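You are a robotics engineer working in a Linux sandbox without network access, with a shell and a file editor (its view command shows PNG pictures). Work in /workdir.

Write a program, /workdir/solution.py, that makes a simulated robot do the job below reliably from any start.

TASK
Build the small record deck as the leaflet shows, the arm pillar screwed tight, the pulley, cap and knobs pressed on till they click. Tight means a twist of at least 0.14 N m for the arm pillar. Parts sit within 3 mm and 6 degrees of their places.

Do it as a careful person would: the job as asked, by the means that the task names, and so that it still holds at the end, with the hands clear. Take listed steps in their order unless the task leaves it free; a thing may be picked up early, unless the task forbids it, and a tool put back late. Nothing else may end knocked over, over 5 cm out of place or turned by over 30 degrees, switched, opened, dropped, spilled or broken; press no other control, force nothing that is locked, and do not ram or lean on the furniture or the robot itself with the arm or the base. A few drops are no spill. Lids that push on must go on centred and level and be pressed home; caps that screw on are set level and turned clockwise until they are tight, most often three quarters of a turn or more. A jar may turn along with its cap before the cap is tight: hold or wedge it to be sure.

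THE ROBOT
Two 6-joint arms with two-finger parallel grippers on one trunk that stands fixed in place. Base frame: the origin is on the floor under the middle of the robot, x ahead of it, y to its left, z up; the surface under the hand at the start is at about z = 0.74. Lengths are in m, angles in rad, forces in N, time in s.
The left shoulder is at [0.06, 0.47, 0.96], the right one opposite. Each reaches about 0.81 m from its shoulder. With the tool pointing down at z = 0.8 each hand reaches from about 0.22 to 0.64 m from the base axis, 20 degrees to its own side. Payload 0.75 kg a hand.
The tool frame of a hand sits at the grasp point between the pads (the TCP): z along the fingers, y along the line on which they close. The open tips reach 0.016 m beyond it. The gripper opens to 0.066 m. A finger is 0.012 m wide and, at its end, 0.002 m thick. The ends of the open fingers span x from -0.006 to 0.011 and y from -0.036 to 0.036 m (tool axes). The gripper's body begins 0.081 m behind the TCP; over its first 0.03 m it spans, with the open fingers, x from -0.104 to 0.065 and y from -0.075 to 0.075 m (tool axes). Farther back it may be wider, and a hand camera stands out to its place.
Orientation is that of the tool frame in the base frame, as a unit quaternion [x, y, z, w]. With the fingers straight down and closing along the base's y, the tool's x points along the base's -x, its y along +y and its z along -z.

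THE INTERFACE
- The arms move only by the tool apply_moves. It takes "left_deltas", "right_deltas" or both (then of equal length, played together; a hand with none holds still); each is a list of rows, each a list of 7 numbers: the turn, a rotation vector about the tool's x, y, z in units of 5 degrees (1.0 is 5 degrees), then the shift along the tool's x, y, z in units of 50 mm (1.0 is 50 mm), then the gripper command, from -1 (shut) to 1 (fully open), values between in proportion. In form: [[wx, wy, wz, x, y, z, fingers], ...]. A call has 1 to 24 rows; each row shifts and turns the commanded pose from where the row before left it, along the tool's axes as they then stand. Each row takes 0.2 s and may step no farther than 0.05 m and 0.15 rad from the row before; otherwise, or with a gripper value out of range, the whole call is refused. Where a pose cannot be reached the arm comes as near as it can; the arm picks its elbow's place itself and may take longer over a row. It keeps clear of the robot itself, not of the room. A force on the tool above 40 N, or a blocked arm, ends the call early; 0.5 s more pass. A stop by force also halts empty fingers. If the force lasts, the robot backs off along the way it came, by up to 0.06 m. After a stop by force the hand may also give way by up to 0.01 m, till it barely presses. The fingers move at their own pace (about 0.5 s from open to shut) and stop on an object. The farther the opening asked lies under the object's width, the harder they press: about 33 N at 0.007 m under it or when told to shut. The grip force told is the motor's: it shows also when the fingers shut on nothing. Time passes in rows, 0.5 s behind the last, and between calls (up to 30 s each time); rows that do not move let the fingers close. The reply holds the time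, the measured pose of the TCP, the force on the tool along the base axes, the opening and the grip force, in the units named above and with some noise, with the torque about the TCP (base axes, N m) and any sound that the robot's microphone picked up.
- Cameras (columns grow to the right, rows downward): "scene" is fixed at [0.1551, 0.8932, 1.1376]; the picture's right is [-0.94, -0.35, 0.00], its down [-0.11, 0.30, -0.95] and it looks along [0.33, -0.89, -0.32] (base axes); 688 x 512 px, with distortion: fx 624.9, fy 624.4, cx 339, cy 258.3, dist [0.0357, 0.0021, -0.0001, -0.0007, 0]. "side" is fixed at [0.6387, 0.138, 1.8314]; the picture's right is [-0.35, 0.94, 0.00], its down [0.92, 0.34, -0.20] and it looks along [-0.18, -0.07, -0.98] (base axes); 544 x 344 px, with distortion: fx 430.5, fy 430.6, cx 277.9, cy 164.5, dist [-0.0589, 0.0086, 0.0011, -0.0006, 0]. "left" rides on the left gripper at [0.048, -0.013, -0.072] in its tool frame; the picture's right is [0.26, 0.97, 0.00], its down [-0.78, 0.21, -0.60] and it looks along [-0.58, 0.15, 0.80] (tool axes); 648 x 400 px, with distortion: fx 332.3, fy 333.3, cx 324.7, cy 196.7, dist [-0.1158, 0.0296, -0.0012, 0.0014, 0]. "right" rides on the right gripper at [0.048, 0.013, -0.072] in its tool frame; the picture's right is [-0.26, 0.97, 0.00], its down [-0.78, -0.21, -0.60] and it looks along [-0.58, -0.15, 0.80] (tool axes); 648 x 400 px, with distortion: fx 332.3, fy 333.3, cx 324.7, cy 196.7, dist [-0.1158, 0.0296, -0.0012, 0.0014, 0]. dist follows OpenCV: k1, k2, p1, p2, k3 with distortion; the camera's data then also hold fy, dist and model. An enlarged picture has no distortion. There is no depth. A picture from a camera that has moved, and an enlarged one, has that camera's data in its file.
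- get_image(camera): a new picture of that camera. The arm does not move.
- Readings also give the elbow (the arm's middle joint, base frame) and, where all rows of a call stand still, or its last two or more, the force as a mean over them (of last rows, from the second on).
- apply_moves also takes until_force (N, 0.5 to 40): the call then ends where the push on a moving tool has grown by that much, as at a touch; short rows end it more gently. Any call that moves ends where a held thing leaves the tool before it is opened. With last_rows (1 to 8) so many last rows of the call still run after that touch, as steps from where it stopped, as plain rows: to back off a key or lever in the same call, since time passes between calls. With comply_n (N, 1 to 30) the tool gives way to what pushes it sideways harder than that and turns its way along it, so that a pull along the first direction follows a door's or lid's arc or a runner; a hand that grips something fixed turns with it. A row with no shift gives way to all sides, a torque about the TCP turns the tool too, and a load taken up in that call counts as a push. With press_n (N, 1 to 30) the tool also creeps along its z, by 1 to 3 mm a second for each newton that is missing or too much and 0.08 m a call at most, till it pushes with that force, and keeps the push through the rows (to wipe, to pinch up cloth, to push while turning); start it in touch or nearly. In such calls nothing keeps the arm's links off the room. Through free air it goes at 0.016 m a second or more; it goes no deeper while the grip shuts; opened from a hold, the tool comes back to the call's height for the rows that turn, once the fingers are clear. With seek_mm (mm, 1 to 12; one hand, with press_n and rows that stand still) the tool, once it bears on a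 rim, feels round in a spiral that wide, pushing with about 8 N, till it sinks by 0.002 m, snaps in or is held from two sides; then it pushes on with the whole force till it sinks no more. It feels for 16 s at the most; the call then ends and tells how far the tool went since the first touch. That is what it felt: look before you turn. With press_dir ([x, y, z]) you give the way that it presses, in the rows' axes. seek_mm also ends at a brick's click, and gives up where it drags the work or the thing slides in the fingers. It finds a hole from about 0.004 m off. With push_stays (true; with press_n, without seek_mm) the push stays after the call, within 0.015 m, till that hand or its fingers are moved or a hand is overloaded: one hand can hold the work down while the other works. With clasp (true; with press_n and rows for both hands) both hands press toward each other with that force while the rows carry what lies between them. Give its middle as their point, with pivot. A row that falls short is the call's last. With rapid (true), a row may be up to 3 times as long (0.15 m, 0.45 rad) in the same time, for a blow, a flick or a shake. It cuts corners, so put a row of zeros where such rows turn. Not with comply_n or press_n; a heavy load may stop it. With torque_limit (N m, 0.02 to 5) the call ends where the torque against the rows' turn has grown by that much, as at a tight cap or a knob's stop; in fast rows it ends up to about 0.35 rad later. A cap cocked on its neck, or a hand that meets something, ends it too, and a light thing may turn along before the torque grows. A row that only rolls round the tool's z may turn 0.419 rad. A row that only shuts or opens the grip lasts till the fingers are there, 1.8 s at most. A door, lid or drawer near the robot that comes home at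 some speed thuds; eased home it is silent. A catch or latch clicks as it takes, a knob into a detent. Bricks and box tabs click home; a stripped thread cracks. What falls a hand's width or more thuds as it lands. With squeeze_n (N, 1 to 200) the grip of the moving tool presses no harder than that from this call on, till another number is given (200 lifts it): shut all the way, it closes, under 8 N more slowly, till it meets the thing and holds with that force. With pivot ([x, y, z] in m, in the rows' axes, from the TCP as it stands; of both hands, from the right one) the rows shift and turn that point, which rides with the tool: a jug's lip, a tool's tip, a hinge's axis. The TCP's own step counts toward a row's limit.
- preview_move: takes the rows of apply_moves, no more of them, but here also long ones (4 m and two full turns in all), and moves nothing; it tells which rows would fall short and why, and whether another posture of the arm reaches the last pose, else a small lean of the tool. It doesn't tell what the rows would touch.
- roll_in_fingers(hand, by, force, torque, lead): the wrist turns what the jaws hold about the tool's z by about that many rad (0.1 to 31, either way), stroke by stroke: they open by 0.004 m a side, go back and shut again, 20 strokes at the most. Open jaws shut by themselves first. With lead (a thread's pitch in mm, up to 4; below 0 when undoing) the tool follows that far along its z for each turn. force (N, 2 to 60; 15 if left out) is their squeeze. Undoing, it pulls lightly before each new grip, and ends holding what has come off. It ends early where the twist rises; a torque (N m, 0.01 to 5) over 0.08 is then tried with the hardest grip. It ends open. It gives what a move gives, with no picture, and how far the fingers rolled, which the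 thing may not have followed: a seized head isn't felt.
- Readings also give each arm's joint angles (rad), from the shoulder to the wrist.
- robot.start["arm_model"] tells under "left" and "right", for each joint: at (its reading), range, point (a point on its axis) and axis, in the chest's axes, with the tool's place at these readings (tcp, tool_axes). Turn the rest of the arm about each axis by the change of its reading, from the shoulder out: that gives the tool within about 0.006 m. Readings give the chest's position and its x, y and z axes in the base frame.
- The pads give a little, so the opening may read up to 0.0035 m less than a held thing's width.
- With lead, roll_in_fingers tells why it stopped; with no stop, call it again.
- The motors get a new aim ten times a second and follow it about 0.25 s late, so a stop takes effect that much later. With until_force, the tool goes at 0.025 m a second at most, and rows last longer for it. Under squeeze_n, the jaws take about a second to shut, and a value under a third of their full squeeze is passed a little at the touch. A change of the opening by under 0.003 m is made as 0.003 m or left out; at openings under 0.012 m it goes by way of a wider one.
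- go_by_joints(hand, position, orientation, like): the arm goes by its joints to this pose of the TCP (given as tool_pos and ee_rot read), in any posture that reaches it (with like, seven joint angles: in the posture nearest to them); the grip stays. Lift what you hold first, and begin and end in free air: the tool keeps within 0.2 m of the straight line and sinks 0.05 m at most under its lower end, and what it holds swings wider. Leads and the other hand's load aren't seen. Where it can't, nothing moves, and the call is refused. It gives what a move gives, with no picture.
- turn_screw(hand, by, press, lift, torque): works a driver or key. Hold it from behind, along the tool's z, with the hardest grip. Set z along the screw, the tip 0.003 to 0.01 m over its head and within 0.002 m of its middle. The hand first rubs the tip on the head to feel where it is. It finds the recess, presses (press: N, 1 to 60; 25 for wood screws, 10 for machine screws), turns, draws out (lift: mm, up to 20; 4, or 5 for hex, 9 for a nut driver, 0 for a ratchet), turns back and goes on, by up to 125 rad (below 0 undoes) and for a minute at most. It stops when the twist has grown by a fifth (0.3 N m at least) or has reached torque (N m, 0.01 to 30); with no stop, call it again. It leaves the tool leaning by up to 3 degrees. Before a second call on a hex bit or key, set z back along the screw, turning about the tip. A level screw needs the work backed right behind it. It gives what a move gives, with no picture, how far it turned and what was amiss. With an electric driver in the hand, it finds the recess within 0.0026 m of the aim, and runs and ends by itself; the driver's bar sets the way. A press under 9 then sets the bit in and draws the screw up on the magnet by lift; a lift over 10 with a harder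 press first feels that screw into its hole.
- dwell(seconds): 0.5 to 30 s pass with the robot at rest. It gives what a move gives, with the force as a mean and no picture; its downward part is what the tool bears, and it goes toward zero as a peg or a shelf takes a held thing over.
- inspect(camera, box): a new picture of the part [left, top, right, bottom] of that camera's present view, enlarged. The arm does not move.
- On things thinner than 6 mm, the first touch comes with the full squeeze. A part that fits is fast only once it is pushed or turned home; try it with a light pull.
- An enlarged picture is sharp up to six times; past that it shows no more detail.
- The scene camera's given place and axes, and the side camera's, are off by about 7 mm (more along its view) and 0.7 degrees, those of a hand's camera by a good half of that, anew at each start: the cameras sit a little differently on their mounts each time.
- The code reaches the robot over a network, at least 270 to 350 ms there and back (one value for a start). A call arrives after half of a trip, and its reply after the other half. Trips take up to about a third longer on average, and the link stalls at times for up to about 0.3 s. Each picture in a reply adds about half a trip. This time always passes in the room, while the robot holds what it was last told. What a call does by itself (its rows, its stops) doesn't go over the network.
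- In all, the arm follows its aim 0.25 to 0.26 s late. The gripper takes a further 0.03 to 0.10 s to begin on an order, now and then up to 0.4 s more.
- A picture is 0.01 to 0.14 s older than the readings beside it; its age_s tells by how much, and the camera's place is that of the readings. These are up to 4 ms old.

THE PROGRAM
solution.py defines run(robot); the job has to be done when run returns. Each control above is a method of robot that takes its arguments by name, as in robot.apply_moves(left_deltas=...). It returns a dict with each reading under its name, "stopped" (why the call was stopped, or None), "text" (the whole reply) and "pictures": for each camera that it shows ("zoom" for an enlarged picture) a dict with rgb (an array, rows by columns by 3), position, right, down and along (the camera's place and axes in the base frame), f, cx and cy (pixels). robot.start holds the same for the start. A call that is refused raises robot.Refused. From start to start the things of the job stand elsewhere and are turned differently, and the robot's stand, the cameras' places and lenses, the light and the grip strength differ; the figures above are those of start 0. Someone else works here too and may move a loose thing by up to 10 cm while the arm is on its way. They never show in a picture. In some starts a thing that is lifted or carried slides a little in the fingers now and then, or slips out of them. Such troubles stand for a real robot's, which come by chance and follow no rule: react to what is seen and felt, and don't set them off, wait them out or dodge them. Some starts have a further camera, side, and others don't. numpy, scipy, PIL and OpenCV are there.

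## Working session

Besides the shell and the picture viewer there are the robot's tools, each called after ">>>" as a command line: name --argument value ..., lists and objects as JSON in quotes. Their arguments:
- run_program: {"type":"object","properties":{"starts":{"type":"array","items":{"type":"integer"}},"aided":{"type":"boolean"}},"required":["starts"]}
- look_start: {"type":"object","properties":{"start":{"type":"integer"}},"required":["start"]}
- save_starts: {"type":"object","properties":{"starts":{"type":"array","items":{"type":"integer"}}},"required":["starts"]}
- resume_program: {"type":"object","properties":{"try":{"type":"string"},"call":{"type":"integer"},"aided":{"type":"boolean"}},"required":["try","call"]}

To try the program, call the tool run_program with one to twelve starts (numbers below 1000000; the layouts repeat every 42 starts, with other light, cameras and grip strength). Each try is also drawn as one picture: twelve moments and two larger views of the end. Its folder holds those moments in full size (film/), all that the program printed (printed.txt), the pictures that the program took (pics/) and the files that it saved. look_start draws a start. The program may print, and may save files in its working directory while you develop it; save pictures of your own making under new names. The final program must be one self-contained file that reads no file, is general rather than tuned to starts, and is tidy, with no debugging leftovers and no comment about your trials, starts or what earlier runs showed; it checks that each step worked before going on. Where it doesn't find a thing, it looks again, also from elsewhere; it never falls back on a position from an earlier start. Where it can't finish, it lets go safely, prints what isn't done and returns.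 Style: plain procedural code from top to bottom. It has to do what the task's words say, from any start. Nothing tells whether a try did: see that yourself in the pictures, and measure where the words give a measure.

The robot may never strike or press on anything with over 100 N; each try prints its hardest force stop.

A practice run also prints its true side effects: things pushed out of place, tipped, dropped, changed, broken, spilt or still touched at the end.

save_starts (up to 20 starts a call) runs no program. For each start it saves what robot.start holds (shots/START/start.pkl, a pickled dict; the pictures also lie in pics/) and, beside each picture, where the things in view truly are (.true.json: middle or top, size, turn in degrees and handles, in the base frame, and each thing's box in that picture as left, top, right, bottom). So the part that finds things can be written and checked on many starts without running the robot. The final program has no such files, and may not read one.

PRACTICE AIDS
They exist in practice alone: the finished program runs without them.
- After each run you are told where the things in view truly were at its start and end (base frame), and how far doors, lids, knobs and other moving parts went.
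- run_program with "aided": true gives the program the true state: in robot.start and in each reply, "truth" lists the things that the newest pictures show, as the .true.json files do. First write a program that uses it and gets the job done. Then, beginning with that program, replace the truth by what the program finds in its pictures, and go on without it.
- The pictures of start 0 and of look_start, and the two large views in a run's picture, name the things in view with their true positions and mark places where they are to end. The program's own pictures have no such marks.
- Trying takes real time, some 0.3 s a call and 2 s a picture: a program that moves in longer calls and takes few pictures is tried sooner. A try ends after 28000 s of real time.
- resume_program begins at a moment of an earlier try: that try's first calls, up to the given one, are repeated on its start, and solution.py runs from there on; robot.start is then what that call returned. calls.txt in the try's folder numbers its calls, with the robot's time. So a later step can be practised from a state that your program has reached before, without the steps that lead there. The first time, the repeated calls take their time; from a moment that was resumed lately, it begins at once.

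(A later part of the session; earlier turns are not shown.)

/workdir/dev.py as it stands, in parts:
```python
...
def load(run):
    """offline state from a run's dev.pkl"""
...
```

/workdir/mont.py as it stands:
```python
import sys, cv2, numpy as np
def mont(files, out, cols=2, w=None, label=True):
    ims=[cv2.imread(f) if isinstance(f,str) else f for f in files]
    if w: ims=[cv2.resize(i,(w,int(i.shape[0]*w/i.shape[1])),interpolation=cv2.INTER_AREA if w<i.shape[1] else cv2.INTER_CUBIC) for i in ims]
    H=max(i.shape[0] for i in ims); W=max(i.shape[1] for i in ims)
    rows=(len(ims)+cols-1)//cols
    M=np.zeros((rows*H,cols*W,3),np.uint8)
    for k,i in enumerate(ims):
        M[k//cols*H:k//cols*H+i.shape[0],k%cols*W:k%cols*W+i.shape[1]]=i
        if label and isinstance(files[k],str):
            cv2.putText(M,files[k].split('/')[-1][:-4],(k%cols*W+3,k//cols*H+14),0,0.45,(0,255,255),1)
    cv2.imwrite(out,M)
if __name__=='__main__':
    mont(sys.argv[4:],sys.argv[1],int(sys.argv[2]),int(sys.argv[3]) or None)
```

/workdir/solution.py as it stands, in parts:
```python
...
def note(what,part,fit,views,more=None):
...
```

```bash
cd /workdir && ls runs | tail -20 && ls exp && for s in 5 6 9 1; do echo == $s; grep -n "SETBACK" runs/025_start$s/log.txt | cut -c1-160; done
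```

```text
019_start2
019_start4
019_start8
020_start4
021_start4
022_start0
022_start17
022_start2
022_start4
022_start8
023_start8
024_start8
025_start1
025_start10
025_start11
025_start12
025_start5
025_start6
025_start7
025_start9
b1.py
b2.py
c1.py
c2.py
c3.py
calls.py
cl.py
d1.py
d2.py
d3.py
d4.py
d5.py
d6.py
d7.py
f1.py
f2.py
f3.py
f4.py
fr3.py
fr4.py
fr5.py
fr6.py
fr7.py
fric.py
fric2.py
g1.py
g2.py
j1.py
j2.py
k1.py
k2.py
mem.py
o1.py
old
p1.py
pl1.py
pl2.py
pr.py
press1.py
press2.py
pull.py
r1.py
r2.py
reach.py
reach2.py
run_a.py
run_fric.py
run_fric2.py
run_servo.py
run_survey.py
sl.py
t1.py
t2.py
ta.py
tr.py
v1.py
v2.py
== 5
320: 492 1402 #310 SETBACK arm  it did not go on
== 6
532: 728 1788 #517 SETBACK knob  it did not go on
538: 740 1823 #523 SETBACK knob  a pose is out of the arm's reach
== 9
117: 214  716 #112 SETBACK spindle  it did not go on
137: 239  780 #132 SETBACK spindle  it did not go on
== 1
159: 259  735 #151 SETBACK rest  it is no longer where it was
786:1273 2745 #768 SETBACK knob  it is no longer where it was
```

```bash
cd /workdir && cat exp/pl1.py dev.py exp/d6.py exp/pull.py | cut -c1-220
```

```text
from dev import *
def layout(st,rng):
    th={}
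    for f in glob.glob(f'/workdir/shots/{st}/pics/*.true.json'):
        for t in json.load(open(f))['things']: th[(t['name'],tuple(t['centre']))]=t
    th=list(th.values()); B=[t for t in th if 'board' in t['name']][0]; P=[t for t in th if t['name']=='deck plinth'][0]
    S.board=frame(np.r_[B['centre'][:2],0.75],rot(EZ*B['yaw']*DEG)); S.calibration=S.calibration*0
    S.calibration[PLINTH_STATE]=*P['centre'][:2],0.75+PLINTH_TOP,P['yaw']*DEG
    for p in S.parts: p.pose=None; p.mounted=False
    for t in th:
        n=NAMES.get(t['name'])
        if n in(None,'plinth'): continue
        p=[p for p in S.parts if p.name==n and p.pose is None][0]; T=true_pose(t)
        if t['tilt']:
            c=carry(inv(S.board),t['centre'])
            if t['tilt']>60 and n=='pillar': R=rot(EZ*rng.uniform(0,6.3))@rot(EX*t['tilt']*DEG)
            else:
                out=S.board[:3,:3]@(EX*np.sign(c[0]) if abs(c[0])-.39>abs(c[1])-.16 else EY*np.sign(c[1])); R=rot(np.cross(EZ,out)*t['tilt']*DEG)@T[:3,:3]
            T=frame(t['centre']-R@p.middle,R)
        p.pose=T
if __name__=='__main__':
    load('012_start2'); t0=time.time(); S.parts=list_parts()
    for st in map(int,sys.argv[1:]):
        layout(st,np.random.default_rng(st)); out=[]; t0=time.time()
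        for p in S.parts:
            s=''
            for k in range(6):
                if p.pose is None: s+='?'; break
                m=plan_pick(p)
                if m is None:
                    g=ground_map(bodies([p])); s+='FAIL'+('-seat' if not np.isfinite(seat_costs(p,p.grasps,g)[0]).any() else ''); break
                s+='%s%d'%(m.arm.name[0].upper(),round(angle_between(p.grasps.poses[m.grasp][:3,2],-EZ)/DEG))+('(%.1f)'%m.own_cost if m.own_cost>0.6 else '')
                a=m.arm; a.held=p; a.grasp=inv(p.grasps.poses[m.grasp]); a.gap=m.width; p.pose=None
                r=plan_place(a,m.places); a.held=None
                if r is None: s+='NOPLACE'; break
                if r[1]: break
                p.pose=r[0]@a.grasp
            p.pose=inv(plinth_pose())@base_pose(p)@p.seat; p.mounted=True
            out.append(p.name[:3]+':'+s)
        print(st,'%ds'%(time.time()-t0),*out,flush=True)
import os, glob, pickle, json, sys, time
ROOT=os.path.dirname(os.path.abspath(__file__)) if '__file__' in globals() and 'dev.py' in __file__ else '/workdir'
def source(): return ''.join(open(f).read() for f in sorted(glob.glob('/workdir/src/[a-w]_*.py')))
exec(compile(source(),'lib','exec'))
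np.set_printoptions(precision=3,suppress=True,linewidth=200)
from mont import mont
def draw(view,items,scale=1,crop=None):
    img=np.ascontiguousarray(view.rgb[:,:,::-1]); 
    if scale!=1: img=cv2.resize(img,None,fx=scale,fy=scale,interpolation=cv2.INTER_CUBIC)
    allp=[]
    for k,(shape,T) in enumerate(items):
        e,px,n,d=visible_edges(shape,T,view,3/scale)
        px=(px+0.5)*scale-0.5; allp.append(px)
        for p in px: cv2.circle(img,(int(p[0]*16),int(p[1]*16)),8,[(0,255,0),(255,0,255),(0,255,255),(255,255,0)][k%4],-1,cv2.LINE_AA,4)
    if crop and len(allp[0]):
        lo=np.maximum(allp[0].min(0)-crop,0).astype(int); hi=(allp[0].max(0)+crop).astype(int); img=img[lo[1]:hi[1],lo[0]:hi[0]]
    return img
def fitsz(img,w,h):
    s=min(w/img.shape[1],h/img.shape[0]); return cv2.resize(img,None,fx=s,fy=s,interpolation=cv2.INTER_AREA if s<1 else cv2.INTER_CUBIC)
NAMES={'deck plinth':'plinth','idler wheel':'idler','platter spindle':'spindle','deck platter':'platter','record weight':'weight','arm rest':'rest','tone arm':'arm','counterweight':'counterweight','headshell':'headshell'
def true_pose(t):
    n=NAMES[t['name']]; R=rot(EZ*t['yaw']*DEG); c=np.array(t['centre'])
    if n=='plinth': return frame([c[0],c[1],0.75+PLINTH_TOP],R)
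    if n=='counterweight': R=R@rot(EX*np.pi/2)
    s=SHAPES[n].corners; return frame(c-R@(s.min(0)+s.max(0))/2,R)
class FakeRobot: pass
def load(run):
    """offline state from a run's dev.pkl"""
    import glob
    d=pickle.load(open(f'/workdir/runs/{run}/dev.pkl','rb'))
    S.board,S.parts,S.arms,S.clicks=None,[],[],0
    for n,name in enumerate(('left','right')):
        S.arms.append(SimpleNamespace(name=name,shoulder=SHOULDERS[name],held=None,grasp=None,opening=FULL_GAP,gap=0.066,state=slice(n*len(ARM_SPREADS),(n+1)*len(ARM_SPREADS)),mount=d['mounts'][name][0],given_mount=d['mo
    views=[]
    for p in d['views']:
        p=dict(p); rgb=cv2.imdecode(p.pop('png'),1); arm=S.arms[p.pop('arm')=='right']
        v=SimpleNamespace(**p,rgb=rgb,levels=[rgb],cache={},arm=arm)
        v.carried=[(fingers(v.gap),np.eye(4))]; place_view(v,v.tool); views.append(v)
    S.calibration,S.doubt=d['cal'],d['doubt']; S.prior=(S.calibration.copy(),S.doubt); S.sightings=[]
    return d,views
U6=np.r_[[1000]*3,[57.3]*3]
SURVEYS=(2,3,5,6,7,9,10,11,13,14,15,16)
def survey_run(st,run='012'):
    d,views=load(f'{run}_start{st}'); S.board=d['board']
    th={}
    for f in glob.glob(f'/workdir/shots/{st%42}/pics/*.true.json'):
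        for t in json.load(open(f))['things']: th[(t['name'],tuple(t['centre']))]=t
    th=list(th.values()); B=[t for t in th if 'board' in t['name']][0]; P=[t for t in th if t['name']=='deck plinth'][0]
    off=np.r_[(plinth_pose()[:3,3]-P['centre'])[:2],S.board[2,3]-0.75]
    S.random=np.random.default_rng(0)
    truth=[dict(t,name=NAMES[t['name']],centre=np.array(t['centre'])+off,T=shifted(true_pose(t),off)) for t in th if t['name'] in NAMES and t['name']!='deck plinth']
    return views,truth,(S.board[:3,3]-off-B['centre'])[:2]*1000,off*1000
def note(*a,**k): pass
def noted(run,k,i=0):
    d=pickle.load(open(f'/workdir/runs/{run}/n/{k:03d}.pkl','rb')); p=dict(d['views'][i]); rgb=cv2.imdecode(p.pop('png'),1)
    p['arm']=SimpleNamespace(green=d['green'],name=p['arm']); return SimpleNamespace(**p,rgb=rgb,levels=[rgb],cache={}),d['pose']
def rectify(view,T,origin,u,v,su,sv,px=10,gamma=0.6):
    a,b=np.meshgrid(np.arange(su[0],su[1],1/px),np.arange(sv[1],sv[0],-1/px))
    P=(np.array(origin)+a[...,None]*u+b[...,None]*v)*MM; pix=project(view,carry(T,P.reshape(-1,3)))[0].reshape(a.shape+(2,))
    im=cv2.remap(view.rgb[:,:,::-1].copy(),pix.astype(np.float32),None,cv2.INTER_CUBIC); im=((im/255.)**gamma*255).astype(np.uint8)
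    for x in range(int(np.ceil(su[0]/5))*5,int(su[1])+1,5):
        for y in range(int(np.ceil(sv[0]/5))*5,int(sv[1])+1,5):
            c=(int((x-su[0])*px),int((sv[1]-y)*px)); cv2.circle(im,c,2,(0,0,255) if x==0 or y==0 else (0,255,0),-1)
            if x==int(np.ceil(su[0]/5))*5: cv2.putText(im,str(y),(c[0]+3,c[1]+4),0,.4,(0,255,255))
    return im
def state(run,tag):
    d,n=pickle.load(open(f'/workdir/runs/{run}/ck_{tag}.pkl','rb')); vars(S).update(d); old=S.parts; S.parts=list_parts()
    for a,b in zip(old,S.parts):
        for key in ('pose','mounted','fastened','done','last_seen','clicks'): setattr(b,key,getattr(a,key))
from dev import *
run=os.environ.get('RUN','012')
for st in map(int,sys.argv[1:]):
    views,truth,e,off=survey_run(st,run); t0=time.time(); S.parts=list_parts()
    learn_green(views); find_parts(views); out=[]; ims=[]
    for p in S.parts:
        if p.pose is None: out.append(p.name[:4]+' NONE'); continue
        c=carry(p.fit.pose,p.middle); t=min([t for t in truth if t['name']==p.name],key=lambda t:norm(t['centre']-c)); d=norm(t['centre']-c)*1000
        tilt=angle_between(p.fit.pose[:3,2],EZ)/DEG; tt=abs(tilt-90) if p.name=='counterweight' else min(tilt,180-tilt) if p.name=='idler' else tilt
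        bad=d>6 or abs(tt-t['tilt'])>12 or (p.name in('headshell','arm') and abs(wrap(heading(p.fit.pose[:3,0])-t['yaw']*DEG))>0.2)
        out.append('%s %.2f'%(p.name[:4],p.fit.merit)+(' [BAD %.0fmm %d/%d]'%(d,tt,t['tilt']) if bad else ''))
    print(st,'%.0fs'%(time.time()-t0),' '.join(out),flush=True)
def run(robot):
    robot=Spy(robot); restore(robot,'/workdir/runs/022_start8/ck_8headshell.pkl')
    part=part_named('cap'); part.done=False
    try:
        move=plan_pick(part); grip(part,move); arm=move.arm
        for f in (1,2,3,4,6,8,10,13,16,20):
            lean(arm,EZ*f,np.zeros(3))
            log('pull',f,true_tool(arm)[2,3]*1000,force_on(arm),[(t['centre'],t['tilt']) for t in true_of('cap')+true_of('plinth')])
            if true_of('cap')[0]['centre'][2]>0.842: break
    except Exception: log(traceback.format_exc())
```

```bash
cd /workdir && cat > final.py <<'E'
"""Builds the clean solution.py from the sources."""
import glob, re, ast, sys
src=''
for f in sorted(glob.glob('/workdir/src/[a-w]_*.py')):
    src+=('\n\n' if src else '')+open(f).read().strip('\n')+'\n'
tree=ast.parse(src); lines=src.split('\n'); drop=set()
def dev(node):
    if isinstance(node,ast.Expr) and isinstance(node.value,ast.Call) and getattr(node.value.func,'id','')=='note': return True
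    if isinstance(node,ast.Assign) and isinstance(node.targets[0],ast.Attribute) and node.targets[0].attr=='fit': return True
    if isinstance(node,ast.If) and not node.orelse and all(dev(n) for n in node.body): return True
    return False
for node in ast.walk(tree):
    if isinstance(node,ast.stmt) and dev(node): drop|=set(range(node.lineno-1,node.end_lineno))
out='\n'.join(l for i,l in enumerate(lines) if i not in drop)
ast.parse(out); assert 'note(' not in out and 'true_of' not in out
open(sys.argv[1] if len(sys.argv)>1 else '/workdir/solution.py','w').write(out)
names=[n.name for n in ast.parse(out).body if isinstance(n,(ast.FunctionDef,ast.ClassDef))]
names+=[m.id for n in ast.parse(out).body if isinstance(n,ast.Assign) for t in n.targets for m in ast.walk(t) if isinstance(m,ast.Name)]
print(out.count('\n'),'lines; unused:',[n for n in names if len(re.findall(r'\b%s\b'%n,out))<2 and n!='run'],'longest',max(map(len,out.split('\n'))))
E
python3 final.py tmp/final.py; python3 -m pyflakes tmp/final.py
W=170 ./lg 025_start5 6arm 7cap "close|plinth" | head -60
```

```text
2289 lines; unused: [] longest 136
460 CHECKPOINT 6arm 460
464 #284 examine arm merit 0.61 edge 0.70 n 549 at [513.44 -231.58 773.27] axis [0. -0.01 1.] 
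464 #285 plan arm ('right', 0, (0.07), (0.07))
466 #286 measure arm merit 0.62 edge 0.74 n 171 moved [0.43 0.03 -0.93 -0.46 -0.08 -0.09] 
475 #293 measure arm merit 0.62 edge 0.74 n 199 moved [0.42 0.39 -0.23 0.25 -0.38 3.02] 
475 #294 measure arm merit 0.62 edge 0.75 n 196 moved [0.48 0.39 -0.29 0.18 -0.45 2.99] 
477 #295 measure arm merit 0.71 edge 0.84 n 197 moved [0.03 -0.12 0.1 0.03 -0.12 -0.2] 
477 #296 measure arm merit 0.71 edge 0.85 n 198 moved [0.06 -0.13 0.07 -0.02 -0.18 -0.23] 
480 #297 measure arm merit 0.68 edge 0.82 n 198 moved [-0.11 0.02 -0.14 -0.04 -0.01 -0.01] 
480 #298 measure arm merit 0.69 edge 0.82 n 197 moved [-0.15 0.02 -0.11 -0.05 0.05 0.01] 
484 #303 slide arm [23.51 23.61 -0.04 -0.1 -0. -9.2 -6.1 -0.3]
485 #304 slide arm [21.51 23.61 -1.19 -0.98 -0. -14.7 -8.4 0.4]
486 #305 slide arm [19.51 23.2 -1.06 -0.98 -0. 5.5 4.3 11.7]
487 #306 slide arm [17.51 23.1 -1.08 -1.09 -0. -2.1 -1.3 11.2]
488 ! apply_moves stopped in row 4 (right hand): it sank and bears again, or is held from two sides; the commanded pose is now the measured one the right tool went since 
488 #307 seek arm (array([18.69, -1.94, -1.85, -0.]), array([-1.3, -0.8, 8.1]), 'stopped in row 4 (right hand): it sank and bears again, or is held from two sides; the co
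489 #308 lean arm [18.99 -1.75 -1.75 -0. 7.3 5.6 6.3]
490 #309 lean arm [18.9 -1.79 -1.66 -0. 8.1 5.7 11.5]
492 #310 SETBACK arm it did not go on
502 #313 measure arm merit 0.69 edge 0.84 n 198 moved [-0.92 -0.78 1.29 -5. 7.15 0.82] 
502 #314 measure arm merit 0.69 edge 0.83 n 201 moved [-0.92 -0.84 1.31 -5.18 7.17 0.8] 
505 #315 measure arm merit 0.70 edge 0.83 n 200 moved [-0.13 0.02 -0.21 -0.1 0.15 -0.04] 
505 #316 measure arm merit 0.70 edge 0.84 n 200 moved [-0.21 0.08 -0.22 0.09 0.37 0.09] 
508 #320 slide arm [25.67 26.69 -0.19 -0.39 -0. 8.7 5.2 -1.1]
509 #321 slide arm [23.67 22.9 0.77 0.14 -0. 9.4 6.9 1.1]
510 #322 slide arm [20.9 21.91 0.94 -0. -0. 6.8 4.6 0.4]
511 #323 slide arm [18.9 18.83 0.61 -0.2 -0. 7.6 4.8 0.3]
512 #324 slide arm [12.83 13.69 0.52 -0.08 -0. 5.5 3.6 1.5]
513 #325 slide arm [6.83 10.41 0.19 -0.66 -0. -3.4 -1.8 2.7]
514 #326 slide arm [0.83 5.22 -0.09 -0.39 -0. -1.6 -2. 4.]
515 #327 slide arm [-3. -0.03 0.13 -0.5 0. 4. 2.2 12.8]
521 #328 measure arm merit 0.67 edge 0.80 n 233 moved [-0.27 0.61 0.66 0.02 -0.61 -0.01] 
521 #329 seated arm [104.39 54.72 24.86]
521 #330 error arm [0.66 0.7 0.61]
python3.13: No module named pyflakes
```

```bash
cd /workdir && sed -n 88,150p runs/025_start9/log.txt | grep -v close | sed -E 's/ +/ /g; s/np.float64//g; s/merit 0.00 //; s/\[ /[/g; s/ \]/]/g' | cut -c1-150
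```

```text
 181 642 CHECKPOINT 2spindle 181
 186 651 #85 examine spindle merit 0.72 edge 0.83 n 525 at [347.22 297.64 789.02] axis [-0. 0. 1.] 
 186 652 #86 plan spindle ('left', 25, (0.12), (0.27))
 188 655 #87 measure spindle merit 0.66 edge 0.79 n 263 moved [0.54 0.01 -0.31 0.6 -0.33 0.] 
 195 665 #92 measure spindle merit 0.68 edge 0.80 n 258 moved [-0.02 -0.24 0.24 -0.53 -0.15 -0.] 
 195 665 #93 measure spindle merit 0.68 edge 0.80 n 258 moved [-0.02 -0.25 0.25 -0.54 -0.15 -0.] 
 198 673 #94 measure spindle merit 0.66 edge 0.84 n 255 moved [-0.42 0.27 -0.1 -0. 0.06 0.] 
 198 674 #95 measure spindle merit 0.66 edge 0.84 n 256 moved [-0.44 0.28 -0.08 -0.01 0.07 0.] 
 199 675 #96 plinth plinth edge 0.84 n 239 moved [-0.23 -0.12 -0.09 -0.1 0.02 -0.01] 
 201 678 #97 plinth plinth edge 0.83 n 233 moved [-0.15 0.06 -0.2 -0.07 0.03 -0.01] 
 201 678 #98 measure spindle merit 0.64 edge 0.81 n 194 moved [0.08 0.01 -0. 0.03 -0.06 -0.] 
 201 678 #99 measure spindle merit 0.64 edge 0.81 n 195 moved [0.11 0. -0.02 0.03 -0.07 -0.] 
 207 686 #106 slide spindle [20.17 21.46 -0.78 0.72 -0. -6. 10.1 -0.5]
 208 689 #107 slide spindle [18.17 21.25 -1.5 1.37 -0. 5.8 -6.5 8.9]
 209 692 #108 slide spindle [16.17 21.25 -1.4 1.47 -0. -2. 4.7 6.5]
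 210 702 ! apply_moves stopped in row 4 (left hand): it sank and bears again, or is held from two sides; the commanded pose is now the measured one th
 210 702 #109 seek spindle (array([12.57, -1.67, 2.56, -0.]), array([-3. , 3.6, 0.5]), 'stopped in row 4 (left hand): it sank and bears again, or is h
 211 705 #110 lean spindle [12.46 -1.65 2.62 -0. 2.2 -2.1 7.1]
 212 709 #111 lean spindle [4.99 0.16 -0.07 -0. 4.1 -5.4 2.4]
 214 716 #112 SETBACK spindle it did not go on
 218 728 #113 plinth plinth edge 0.80 n 372 moved [-0.37 0.3 -0.06 -0.03 0.05 -0.01] 
 220 732 #114 plinth plinth edge 0.78 n 265 moved [-0.29 -0.07 0.04 -0.07 0.03 0.01] 
 224 744 #115 measure spindle merit 0.66 edge 0.84 n 258 moved [0.32 -0.29 0.49 -0.33 -0.49 -0.] 
 224 745 #116 measure spindle merit 0.66 edge 0.84 n 258 moved [0.33 -0.29 0.49 -0.33 -0.5 -0.] 
 225 746 #117 plinth plinth edge 0.85 n 275 moved [0.06 -0.59 -0.09 -0.09 0.03 -0.01] 
 227 749 #118 plinth plinth edge 0.85 n 228 moved [0.24 -0.37 -0.01 -0.09 -0.01 0.02] 
 227 749 #119 measure spindle merit 0.65 edge 0.82 n 193 moved [0.03 0.07 -0.14 0.04 -0.05 -0.] 
 227 749 #120 measure spindle merit 0.65 edge 0.83 n 194 moved [0.06 0.06 -0.16 0.06 -0.06 -0.] 
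 231 754 #125 slide spindle [22.46 23.37 -0.77 0.34 -0. 4. -6.2 -1.2]
 232 755 #126 slide spindle [20.46 19.88 -0.07 -0.55 0. 5.5 -8.2 -1.2]
 233 757 #127 slide spindle [17.88 17.09 -0.22 -0.5 0. 6.2 -10.4 -0.9]
 234 760 #128 slide spindle [11.09 11.9 0.11 -0.75 0. 6. -7.5 0.]
 235 763 #129 slide spindle [5.09 11.6 -0.4 -0.19 0. -1.7 4.2 3.]
 236 767 #130 lean spindle [6.62 -0.03 -0.92 0. 3.7 -2.5 -0.4]
 237 771 #131 lean spindle [6.03 0.34 -0.74 0. 0.9 -1.5 12.4]
 239 780 #132 SETBACK spindle it did not go on
 243 794 #133 plinth plinth edge 0.79 n 371 moved [-0.68 0.62 -0.01 -0.01 0.04 0.06] 
 245 799 #134 plinth plinth edge 0.77 n 264 moved [-0.28 0.18 0.09 -0.05 0.04 0.02] 
 249 812 #135 measure spindle merit 0.66 edge 0.84 n 255 moved [0.25 -0.45 0.09 -0.64 -0.35 -0.] 
 249 812 #136 measure spindle merit 0.66 edge 0.84 n 256 moved [0.26 -0.45 0.09 -0.64 -0.36 -0.] 
 250 813 #137 plinth plinth edge 0.85 n 277 moved [0.38 -0.66 -0.01 -0.1 0. -0.01] 
 252 816 #138 plinth plinth edge 0.84 n 233 moved [0.27 0.14 -0.18 -0.04 0.01 0.04] 
 252 816 #139 measure spindle merit 0.64 edge 0.82 n 193 moved [0.03 0.04 -0.09 0.08 -0.03 -0.] 
 252 816 #140 measure spindle merit 0.64 edge 0.82 n 193 moved [0.05 0.04 -0.1 0.09 -0.04 -0.] 
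```

```bash
cd /workdir && cat exp/tr.py exp/cl.py; ./py exp/tr.py 025_start12 counterweight | head -30; ls runs/025_start12 | head -40; python3 - <<'E'
import json,glob
for st in range(20):
    th={}
    for f in glob.glob(f'/workdir/shots/{st}/pics/*.true.json'):
        for t in json.load(open(f))['things']: th[(t['name'],tuple(t['centre']))]=t
    th=list(th.values()); B=[t for t in th if 'board' in t['name']][0]; P=[t for t in th if t['name']=='deck plinth'][0]
    import numpy as np
    a=np.radians(B['yaw']); R=np.array([[np.cos(a),-np.sin(a)],[np.sin(a),np.cos(a)]])
    o=''
    for t in th:
        if t['name'] in('counterweight','arm pillar','platter spindle'):
            o+=' %s %s y%d t%d'%(t['name'][-6:],np.round((np.array(t['centre'][:2])-B['centre'][:2])@R*1000).astype(int),t['yaw']-B['yaw'],t['tilt'])
    print(st,'B',B['centre'][:2],round(B['yaw']),'P',np.round((np.array(P['centre'][:2])-B['centre'][:2])@R*1000).astype(int),round(P['yaw']-B['yaw']),o)
E
```

```text
# tr.py RUN name [a b]: true pose of a thing in the plinth frame whenever it changes
import pickle,sys,numpy as np
np.set_printoptions(precision=1,suppress=True,linewidth=200)
calls=pickle.load(open('/workdir/runs/%s/calls.pkl'%sys.argv[1],'rb'))
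a,b=(int(sys.argv[3]),int(sys.argv[4])) if len(sys.argv)>3 else (0,1e9)
pl=None; last={}
for i,(name,k,r) in enumerate(calls,1):
    for t in r.get('truth') or []:
        if 'plinth' in t['name']: pl=t
    if pl is None or not a<=i<=b: continue
    for j,t in enumerate([t for t in r.get('truth') or [] if sys.argv[2] in t['name']]):
        y=np.radians(pl['yaw']); R=np.array([[np.cos(y),-np.sin(y),0],[np.sin(y),np.cos(y),0],[0,0,1]])
        c=np.array(t['centre'])*1000; rel=(c-np.array(pl['centre'])*1000*(1,1,0)-(0,0,786))@R
        if not any(np.abs(c-o).max()<0.25 and abs(t.get('tilt',0)-ot)<1 for o,ot in last.get('s',[])[-4:]):
            last.setdefault('s',[]).append((c,t.get('tilt',0))); print(i,c,'rel',rel,'yaw',t['yaw'],'tilt',t.get('tilt'))
# cl.py RUN a b [name]: calls with readings and a thing's true pose
import pickle,sys,numpy as np
np.set_printoptions(precision=1,suppress=True,linewidth=200)
calls=pickle.load(open('/workdir/runs/%s/calls.pkl'%sys.argv[1],'rb'))
a,b=int(sys.argv[2]),int(sys.argv[3])
for i,(name,k,r) in enumerate(calls,1):
    if not a<=i<=b: continue
    side='left' if 'left_deltas' in k or k.get('camera')=='left' else 'right'
    tr=[(np.array(t['centre'])*1000).astype(int).tolist()+[int(t['yaw']),t.get('tilt')] for n in sys.argv[4:] for t in r.get('truth') or [] if n in t['name']]
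    if side+'_tool_pos' not in r: print(i,name[:4],*tr); continue
    rows=np.array(k.get(side+'_deltas',np.zeros((0,7))))
    extra=[l for l in r['text'].split('\n') if l and not l.startswith(('left','right','t:','chest'))]
    print(i,side[0],len(rows),np.array(r[side+'_tool_pos'])*1000,'F',np.round(r[side+'_ft_force']),'g%.1f'%(r[side+'_finger_gap']*1000),*tr,r['stopped'] or '',' | '.join(extra)[:160])
1 [ 634. -256.  762.] rel [-347.5  -17.6  -24. ] yaw -150.0 tilt 0
479 [ 734. -246.  752.] rel [-375.9 -118.8  -34. ] yaw 1.0 tilt 112
480 [ 860. -243.  752.] rel [-420.3 -236.8  -34. ] yaw -179.0 tilt 12
481 [ 860. -243.  752.] rel [-420.3 -236.8  -34. ] yaw -179.0 tilt 11
calls.pkl
calls.txt
ck_0pulley.pkl
ck_1idler.pkl
ck_2spindle.pkl
ck_3platter.pkl
ck_4rest.pkl
ck_5pillar.pkl
ck_6arm.pkl
ck_7cap.pkl
ck_8headshell.pkl
ck_9counterweight.pkl
dev.pkl
film
film.png
log.txt
n
pics
printed.txt
solution.py
0 B [0.475, 0.015] -89 P [23 12] -71  pindle [-234 -112] y249 t0 weight [228 -72] y-67 t0 pillar [311  29] y-82 t90
1 B [0.473, 0.02] -90 P [-7 16] 171  pindle [-349 -125] y-42 t0 weight [ 318 -155] y-44 t0 pillar [317  44] y189 t90
2 B [0.425, -0.14] -90 P [ 29 -31] 1  pindle [-226   -9] y151 t0 weight [338  75] y191 t0 pillar [340   6] y171 t90
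3 B [0.475, -0.04] -90 P [  0 -10] 0  pindle [-310 -100] y-45 t0 weight [301  91] y107 t0 pillar [ 328 -143] y95 t90
4 B [0.528, -0.048] -91 P [  0 -10] 0  pindle [-369 -130] y-69 t0 weight [ 310 -149] y181 t0 pillar [335  23] y0 t0
5 B [0.475, -0.04] -90 P [  0 -10] 0  pindle [-328 -149] y173 t0 weight [317  40] y-27 t0 pillar [317  98] y-14 t90
6 B [0.525, -0.09] -90 P [  0 -10] 0  pindle [-411 -149] y-60 t0 weight [ 337 -147] y4 t0 pillar [254 -96] y127 t90
7 B [0.469, -0.033] -90 P [10 20] 86  pindle [-374 -131] y123 t0 weight [335 -88] y137 t0 pillar [272  -9] y261 t90
8 B [0.465, -0.085] -90 P [  0 -10] 0  pindle [-389  -40] y-88 t0 weight [304 153] y191 t0 pillar [ 336 -142] y43 t90
9 B [0.425, -0.09] -90 P [  0 -10] 0  pindle [-386  -77] y-65 t0 weight [ 228 -106] y154 t0 pillar [332 102] y6 t90
10 B [0.475, -0.04] -90 P [-21  16] 92  pindle [-283 -147] y151 t0 weight [307  44] y216 t0 pillar [324 -87] y151 t90
11 B [0.525, 0.01] -90 P [29 36] -83  pindle [-328 -157] y30 t0 weight [210 -92] y2 t0 pillar [269 143] y143 t90
12 B [0.475, 0.06] -90 P [3 7] 203  pindle [-370 -149] y124 t0 weight [316 159] y-60 t0 pillar [242  60] y190 t90
13 B [0.475, -0.04] -90 P [ 9 40] 92  pindle [-409 -167] y180 t0 weight [232 -48] y64 t0 pillar [350  -9] y14 t90
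14 B [0.525, 0.01] -90 P [  0 -10] 0  pindle [-421 -120] y64 t0 weight [344 -83] y213 t0 pillar [ 212 -106] y-22 t90
15 B [0.475, -0.04] -90 P [  0 -10] 0  pindle [-336 -168] y-38 t0 weight [248 -40] y141 t0 pillar [332 -85] y268 t90
16 B [0.475, 0.06] -90 P [  0 -10] 0  pindle [-376  -78] y81 t0 weight [336 -11] y42 t0 pillar [311 151] y38 t90
17 B [0.475, 0.01] -90 P [  0 -10] 0  pindle [-398 -118] y225 t0 weight [330  38] y130 t0 pillar [278 -78] y154 t90
18 B [0.469, -0.022] -89 P [  1 -10] 0  pindle [-382  -95] y229 t0 weight [243  64] y-37 t0 pillar [ 310 -155] y131 t90
19 B [0.527, -0.116] -90 P [  0 -10] 0  pindle [-369 -109] y19 t0 weight [289 -19] y89 t0 pillar [ 275 -120] y23 t90
```

```bash
cd /workdir && ./py exp/cl.py 025_start12 474 481 counterweight board | cut -c1-170; ./py exp/tr.py 025_start1 "arm rest" 1 300 | head -5; ./py exp/tr.py 025_start1 "knob" 1 1290 | head; sed -n 783,790p runs/025_start1/log.txt | sed -E 's/ +/ /g' | cut -c1-150;  sed -n 155,163p runs/025_start1/log.txt | sed -E 's/ +/ /g' | cut -c1-150
```

```text
474 r 11 [ 548.5 -143.   816.8] F [-2. -3.  2.] g33.7 [634, -256, 762, -150, 0] [475, 60, 756, -90, 0]  
475 insp [634, -256, 762, -150, 0] [475, 60, 756, -90, 0]
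476 r 6 [ 549.6 -142.6  797.4] F [-9. -5.  1.] g33.7 [634, -256, 762, -150, 0] [475, 60, 756, -90, 0]  
477 r 6 [ 553.6 -140.5  784.9] F [-7. -4.  1.] g33.7 [634, -256, 762, -150, 0] [475, 60, 756, -90, 0]  
478 r 2 [ 554.3 -140.6  782.6] F [-8. -5.  2.] g33.7 [634, -256, 762, -150, 0] [475, 60, 756, -90, 0]  
479 r 2 [ 555.  -139.6  782.5] F [-4. -1.  6.] g20.9 [734, -246, 752, 1, 112] [475, 60, 756, -90, 0]  
480 r 6 [ 555.2 -140.   791.2] F [ 3.  2. -4.] g20.9 [860, -243, 752, -179, 12] [475, 60, 756, -90, 0]  
481 r 7 [ 555.5 -140.3  805.5] F [-0. -0. -4.] g20.8 [860, -243, 752, -179, 11] [475, 60, 756, -90, 0]  
1 [ 428. -315.  776.] rel [-347.3    6.7  -10. ] yaw -90.0 tilt 0
107 [ 429. -315.  776.] rel [-347.2    5.8  -10. ] yaw -90.0 tilt 0
157 [ 429. -316.  776.] rel [-348.2    5.6  -10. ] yaw -90.0 tilt 0
277 [ 428. -316.  784.] rel [-348.3    6.6   -2. ] yaw -90.0 tilt 1
278 [ 429. -316.  800.] rel [-348.2    5.6   14. ] yaw -90.0 tilt 1
1 [ 368. -383.  751.] rel [-423.9   55.4  -35. ] yaw -174.0 tilt 86
1 [ 397. -324.  758.] rel [-361.1   36.   -28. ] yaw -107.0 tilt 0
155 [ 397. -325.  758.] rel [-362.1   35.8  -28. ] yaw -107.0 tilt 0
1054 [ 398. -324.  772.] rel [-360.1   36.1  -14. ] yaw -107.0 tilt 0
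1055 [ 396. -326.  785.] rel [-362.4   37.8   -1. ] yaw -107.0 tilt 0
1056 [ 368. -383.  751.] rel [-423.    56.5  -35. ] yaw -174.0 tilt 86
1057 [ 541. -100.  819.] rel [-116.5  -70.1   33. ] yaw -35.0 tilt 1
1059 [541. -99. 819.] rel [-115.5  -69.9   33. ] yaw -35.0 tilt 1
1060 [ 545. -102.  811.] rel [-117.8  -74.3   25. ] yaw -35.0 tilt 0
1061 [ 545. -102.  810.] rel [-117.8  -74.3   24. ] yaw -35.0 tilt 0
1271 2734 #765 examine knob merit 0.15 edge 0.33 n 398 at [ 704.06 -153.63 750.7 ] axis [-0.99 -0.16 0.02] 
1271 2740 #766 plan knob ('right', 23, np.float64(0.37), np.float64(3.27))
1273 2745 #767 measure knob merit 0.16 edge 0.20 n 220 moved [-0.68 0.13 -0.21 -0.03 1.47 -0.31] 
1273 2745 #768 SETBACK knob it is no longer where it was
1276 2750 #769 plinth plinth merit 0.00 edge 0.72 n 188 moved [ 0.04 0.02 -0.01 0.01 0. 0.04] 
1278 2753 #770 plinth plinth merit 0.00 edge 0.74 n 229 moved [-0.15 -0.15 0.03 -0. 0.06 0.05] 
1283 2761 #771 examine knob merit 0.65 edge 0.76 n 390 at [ 377.06 -378.8 754.08] axis [ 0.07 -0.99 0.08] 
1283 2766 #772 plan knob ('right', 48, np.float64(0.26), np.float64(2.08))
 251 719 CHECKPOINT 4rest 251
 256 728 #148 examine rest merit 0.46 edge 0.62 n 720 at [ 437.43 -310.91 779.35] axis [-0.01 -0.01 1. ] 
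 256 729 #149 plan rest ('right', 55, np.float64(0.29), np.float64(2.07))
 259 735 #150 measure rest merit 0.21 edge 0.38 n 413 moved [0.41 0.65 0.76 0.31 0.05 0.2 ] 
 259 735 #151 SETBACK rest it is no longer where it was
 262 741 #152 plinth plinth merit 0.00 edge 0.69 n 212 moved [ 0.01 0.18 -0.06 0. 0.04 -0.04] 
 264 744 #153 plinth plinth merit 0.00 edge 0.76 n 267 moved [-0.06 -0.18 0.05 -0.01 0.06 0.1 ] 
 269 753 #154 examine rest merit 0.41 edge 0.61 n 743 at [ 437.58 -311.07 779.53] axis [-0.01 -0.01 1. ] 
 269 754 #155 plan rest ('right', 48, np.float64(0.26), np.float64(2.08))
```

```bash
cd /workdir && grep -n "found\|CHECKPOINT" runs/025_start1/log.txt | cut -c1-250; W=130 ./lg 025_start1 12knob zzz "close|plinth|slide|touch|press|measure" | head -20
```

```text
2:  75  355 #2 found plinth  ['pull 0.56', 'idle 0.76', 'spin 0.61', 'plat 0.70', 'rest 0.47', 'pill 0.47', 'arm 0.57', 'cap 0.73', 'head 0.59', 'coun 0.61', 'weig 0.72', 'knob 0.52', 'knob 0.51']
3:  76  370 CHECKPOINT 0pulley 76
50: 127  486 CHECKPOINT 1idler 127
84: 167  566 CHECKPOINT 2spindle 167
118: 207  636 CHECKPOINT 3platter 207
155: 251  719 CHECKPOINT 4rest 251
239: 408 1043 CHECKPOINT 5pillar 408
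344: 593 1542 CHECKPOINT 6arm 593
386: 651 1661 CHECKPOINT 7cap 651
432: 704 1754 CHECKPOINT 8headshell 704
490: 778 1904 CHECKPOINT 9counterweight 778
536: 830 2013 CHECKPOINT 10weight 830
570: 868 2090 CHECKPOINT 11knob 868
701:1095 2462 CHECKPOINT 12knob 1095
1095 CHECKPOINT 12knob 1095
1099 #684 examine knob merit 0.05 edge 0.22 n 337 at [416.94 -317.37 760.97] axis [-0. -1. 0.03] 
1111 #689 examine knob merit 0.25 edge 0.44 n 389 at [370.78 -377.83 752.09] axis [0.98 0.06 0.17] 
1133 #699 examine knob merit 0.22 edge 0.33 n 345 at [695.96 -212.87 750.51] axis [-0.09 -0.99 -0.04] 
1190 #726 examine knob merit 0.09 edge 0.27 n 365 at [254.9 558.09 752.86] axis [-1. -0.05 0.04] 
1271 #765 examine knob merit 0.15 edge 0.33 n 398 at [704.06 -153.63 750.7] axis [-0.99 -0.16 0.02] 
1271 #766 plan knob ('right', 23, (0.37), (3.27))
1273 #768 SETBACK knob it is no longer where it was
1283 #771 examine knob merit 0.65 edge 0.76 n 390 at [377.06 -378.8 754.08] axis [0.07 -0.99 0.08] 
1283 #772 plan knob ('right', 48, (0.26), (2.08))
1299 #783 down knob [0.97 -1.28 1.32 -3.4 -4.9 5.7]
1306 #784 examine knob merit 0.67 edge 0.74 n 411 at [349.92 -52.76 760.19] axis [-0. -0. 1.] 
1306 #785 plan knob ('left', 25, (0.2), (0.53))
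1338 #810 seated knob [56.45 -79.83 3.12]
1338 #811 error knob [1.12 0.46 0.19]
1347 ! apply_moves None heard: snap
1352 #822 seated knob [56.07 -80.17 2.52]
1352 #823 error knob [0.52 0.17 0.24]
1355 #827 seated weight [-0.36 0.54 33.96]
1355 #828 error weight [-0.04 0.63 0.1]
```

```bash
cd /workdir && W=150 ./lg 025_start12 8headshell 9counter "close|plinth|measure" | head -70; sed -n 515,540p runs/025_start6/log.txt | grep -v "close" | sed -E 's/ +/ /g' | cut -c1-170
```

```text
592 CHECKPOINT 8headshell 592
597 #360 examine headshell merit 0.48 edge 0.76 n 580 at [368.62 -238.28 761.72] axis [0.04 0.02 1.] 
599 #361 direction headshell 32.642105
599 #362 direction headshell 64.75579
599 #363 direction headshell 79.40556
599 #364 plan headshell ('right', 10, (0.1), (1.23))
613 #374 down headshell [-0.78 0.14 -0.2 -0.4 -1.6 6.3]
622 #375 examine headshell merit 0.62 edge 0.83 n 466 at [347.4 43.42 762.] axis [0.02 -0.03 1.] 
624 #376 direction headshell 39.914757
624 #377 direction headshell 60.483307
624 #378 direction headshell 101.889404
624 #379 plan headshell ('left', 2, (0.08), (0.12))
626 #381 SETBACK headshell it is no longer where it was
634 #384 examine headshell merit 0.02 edge 0.10 n 461 at [362.11 54.11 759.34] axis [-1. 0.03 -0.01] 
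647 #389 examine headshell merit 0.55 edge 0.78 n 501 at [353.49 -54.44 761.77] axis [0.04 0. 1.] 
649 #390 direction headshell 39.590126
649 #391 direction headshell 72.30016
649 #392 direction headshell 83.31192
649 #393 plan headshell ('left', 19, (0.14), (0.24))
671 #413 slide headshell [12.55 13.8 -0.33 0.8 -0.48 4.3 -2.4 -0.4]
672 #414 slide headshell [10.55 11.57 0.07 -0.19 -0.51 -3.6 3.3 -1.8]
673 #415 slide headshell [8.55 10.67 0.17 -0.42 -1.21 0.5 2.4 -2.3]
674 #416 slide headshell [6.55 10.86 0.56 -1.37 -1.7 9.1 -4.5 -3.2]
682 #423 slide headshell [12.98 13.52 -0.17 0.42 -0.08 -3.5 4. -0.4]
683 #424 slide headshell [10.98 11.32 -0.4 0.98 -0.49 -3.5 3. -0.3]
684 #425 slide headshell [8.98 10.67 -0.28 0.68 -0.8 -1.3 3.4 -1.6]
685 #426 slide headshell [6.98 10.48 0.17 -0.41 -1.31 1.1 3.3 -1.9]
686 #427 slide headshell [4.98 10.45 0.75 -1.84 -2.27 10.9 -3. -2.8]
695 #435 slide headshell [13.18 12.78 -0.19 0.46 0.56 -4.4 3.7 -0.2]
696 #436 slide headshell [10.78 11.78 0.04 -0.09 -0.17 -4.1 3.3 -2.]
697 #437 slide headshell [8.78 10.54 0.11 -0.28 -0.68 -0.4 3.1 -1.]
698 #438 slide headshell [6.78 10.42 0.54 -1.33 -1.59 0.5 3.1 -3.]
709 #447 slide headshell [12.62 13.23 -0.27 0.65 -0.14 -3.5 3.4 -0.3]
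710 #448 slide headshell [10.62 11.56 -0.29 0.72 -0.27 -1.8 1.9 -1.]
711 #449 slide headshell [8.62 10.45 -0.07 0.17 -1.07 -1.2 3.2 -2.3]
712 #450 slide headshell [6.62 10.57 0.47 -1.16 -1.69 1.2 3. -2.3]
717 #454 slide headshell [12.19 12.82 -0.24 0.59 0.34 -4.9 4.4 0.4]
718 #455 slide headshell [10.19 11.57 -0.57 1.4 -1.27 -4.2 3.7 0.4]
719 #456 slide headshell [8.19 11.15 -0.67 1.64 -1.57 4.7 -4.5 -0.5]
720 #457 slide headshell [6.19 10.68 -0.06 0.13 -2.17 -1.9 4. -3.]
725 #461 slide headshell [13.26 14.24 -0.07 0.17 -0.42 -2.2 2.1 -1.8]
726 #462 slide headshell [11.26 11.55 -0.13 0.32 -0.83 -1.7 1.8 -1.7]
727 #463 slide headshell [9.26 10.63 -0.2 0.48 -0.51 7.6 -6.1 -0.6]
728 #464 slide headshell [7.26 10.46 0.28 -0.7 -0.92 1.5 2.6 -1.9]
729 #465 slide headshell [5.26 10.42 0.59 -1.47 -3.19 12. -3.3 -2.2]
735 #470 slide headshell [12.94 13.73 -0.15 0.37 -0.13 -4.6 4.8 -0.3]
736 #471 slide headshell [10.94 11.59 -0.38 0.93 -0.76 -5.2 4.5 0.2]
737 #472 slide headshell [8.94 10.44 -0.44 1.09 -0.96 6. -3.2 -2.]
738 #473 slide headshell [6.94 10.57 -0.02 0.06 -0.65 7.9 -4.1 -0.2]
740 #474 SETBACK headshell it did not go on
758 #490 slide headshell [12.28 12.11 -0.15 0.33 0.77 6.3 -5.7 -2.3]
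759 #491 slide headshell [10.11 11.4 0.5 -1.15 -0.42 6.9 -5.1 -1.5]
760 #492 slide headshell [8.11 11.34 1.11 -2.55 -0.77 9.5 -4.6 -2.7]
761 #493 slide headshell [6.11 11.27 1.66 -3.81 -1.63 10.1 -4. -2.5]
768 #499 slide headshell [13.01 13.28 0.01 -0.03 -0.27 -4.4 4.5 -0.1]
769 #500 slide headshell [11.01 11.19 -0.27 0.63 -0.28 -2.5 3. -0.8]
770 #501 slide headshell [9.01 10.9 -0.15 0.34 -0.48 -2.1 5. -0.6]
771 #502 slide headshell [7.01 10.94 0.11 -0.26 -1.19 -1.7 4.5 -1.]
779 #509 slide headshell [11.67 12.83 -0.03 0.07 0.22 -3.5 4.2 0.5]
780 #510 slide headshell [9.67 11.34 0.13 -0.3 -0.61 -4.4 4.3 -0.5]
781 #511 slide headshell [7.67 11.26 0.59 -1.36 -0.71 -0.5 4.2 -1.6]
786 #515 slide headshell [13.91 14.77 -0.17 0.39 -0.99 -3.4 3.8 -0.2]
789 #519 slide headshell [11.94 12.4 -0.25 0.57 0.11 -2.3 3.3 -1.5]
790 #520 slide headshell [9.94 10.78 -0.32 0.73 -0.6 -2.7 3.2 -1.2]
791 #521 slide headshell [7.94 10.85 -0.03 0.07 -1.02 -0.3 4.3 -2.5]
792 #522 slide headshell [5.94 10.84 0.38 -0.87 -2.29 0.5 2.6 -3.1]
799 #528 slide headshell [13.51 13.89 -0.21 0.49 -0.21 -2.1 2.4 -1.2]
800 #529 slide headshell [11.51 11.41 -0.34 0.78 -0.52 -3. 2.8 -1.1]
801 #530 slide headshell [9.41 11.07 -0.24 0.55 -1.03 -0.8 2.3 -0.5]
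802 #531 slide headshell [7.41 11.1 0.41 -0.95 -1.73 1.6 3.1 -2.5]
 714 1721 #501 plinth plinth merit 0.00 edge 0.57 n 107 moved [0.1 0.51 0.23 0.04 0.03 0.02] 
 714 1721 #502 measure knob merit 0.61 edge 0.75 n 117 moved [-0.09 -0.06 -0.22 -0.05 0.07 0.01] 
 714 1721 #503 measure knob merit 0.61 edge 0.75 n 116 moved [-0.14 -0.06 -0.2 0. 0.16 0.02] 
 719 1726 #509 slide knob [ 8.62 8.83 0.31 0.09 -0. -5.1 -7.4 1.5 ]
 720 1730 #510 slide knob [ 6.62 8.63 0.31 -0.01 -0. -6.4 -10.9 3.9 ]
 721 1733 #511 slide knob [ 4.62 8.52 0.21 -0.22 -0. -8.1 -10.9 6.4 ]
 722 1737 #512 slide knob [ 2.62 6.64 -1.64 -2.4 -0. 2.5 2.4 11. ]
 723 1741 #513 slide knob [ 0.62 6.65 -1.55 -2.35 -0. -2.6 -3.6 9.9 ]
 724 1772 ! apply_moves stopped in row 4 (right hand): it sank and bears again, or is held from two sides; the commanded pose is now the measured one the right tool went 
 724 1772 #514 seek knob (array([ 4.96, -1.66, -1.91, -0. ]), array([-4.1, -4.6, 4.2]), 'stopped in row 4 (right hand): it sank and bears again, or is held from two sides
 725 1776 #515 lean knob [ 4.87 -1.56 -2.06 -0. 4.5 5.8 9.9 ]
 726 1780 #516 lean knob [ 4.77 -1.47 -2.06 -0. 6.1 7.8 11.5 ]
 728 1788 #517 SETBACK knob it did not go on
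 732 1802 #518 plinth plinth merit 0.00 edge 0.80 n 143 moved [ 0.14 -0.04 -0.43 0.11 -0.02 -0.02] 
 734 1807 #519 plinth plinth merit 0.00 edge 0.83 n 248 moved [-0.6 -0.48 -0.28 -0.01 0.06 0.08] 
 739 1822 #520 measure knob merit 0.41 edge 0.45 n 261 moved [-1.21 -1.7 0.09 -9.71 7.42 0.23] 
 739 1822 #521 measure knob merit 0.55 edge 0.80 n 248 moved [ -2.25 -2.47 1.37 -13.67 12.74 -0.05] 
 740 1823 #522 plinth plinth merit 0.00 edge 0.68 n 124 moved [ 0.25 0.73 0.29 0.04 0.01 -0.08] 
 740 1823 #523 SETBACK knob a pose is out of the arm's reach
 744 1838 #524 plinth plinth merit 0.00 edge 0.82 n 175 moved [ 0.6 -0.15 -0.12 0.02 -0. 0.02] 
 746 1843 #525 plinth plinth merit 0.00 edge 0.83 n 252 moved [-0.31 0.13 -0.12 0.02 0.01 0.09] 
```

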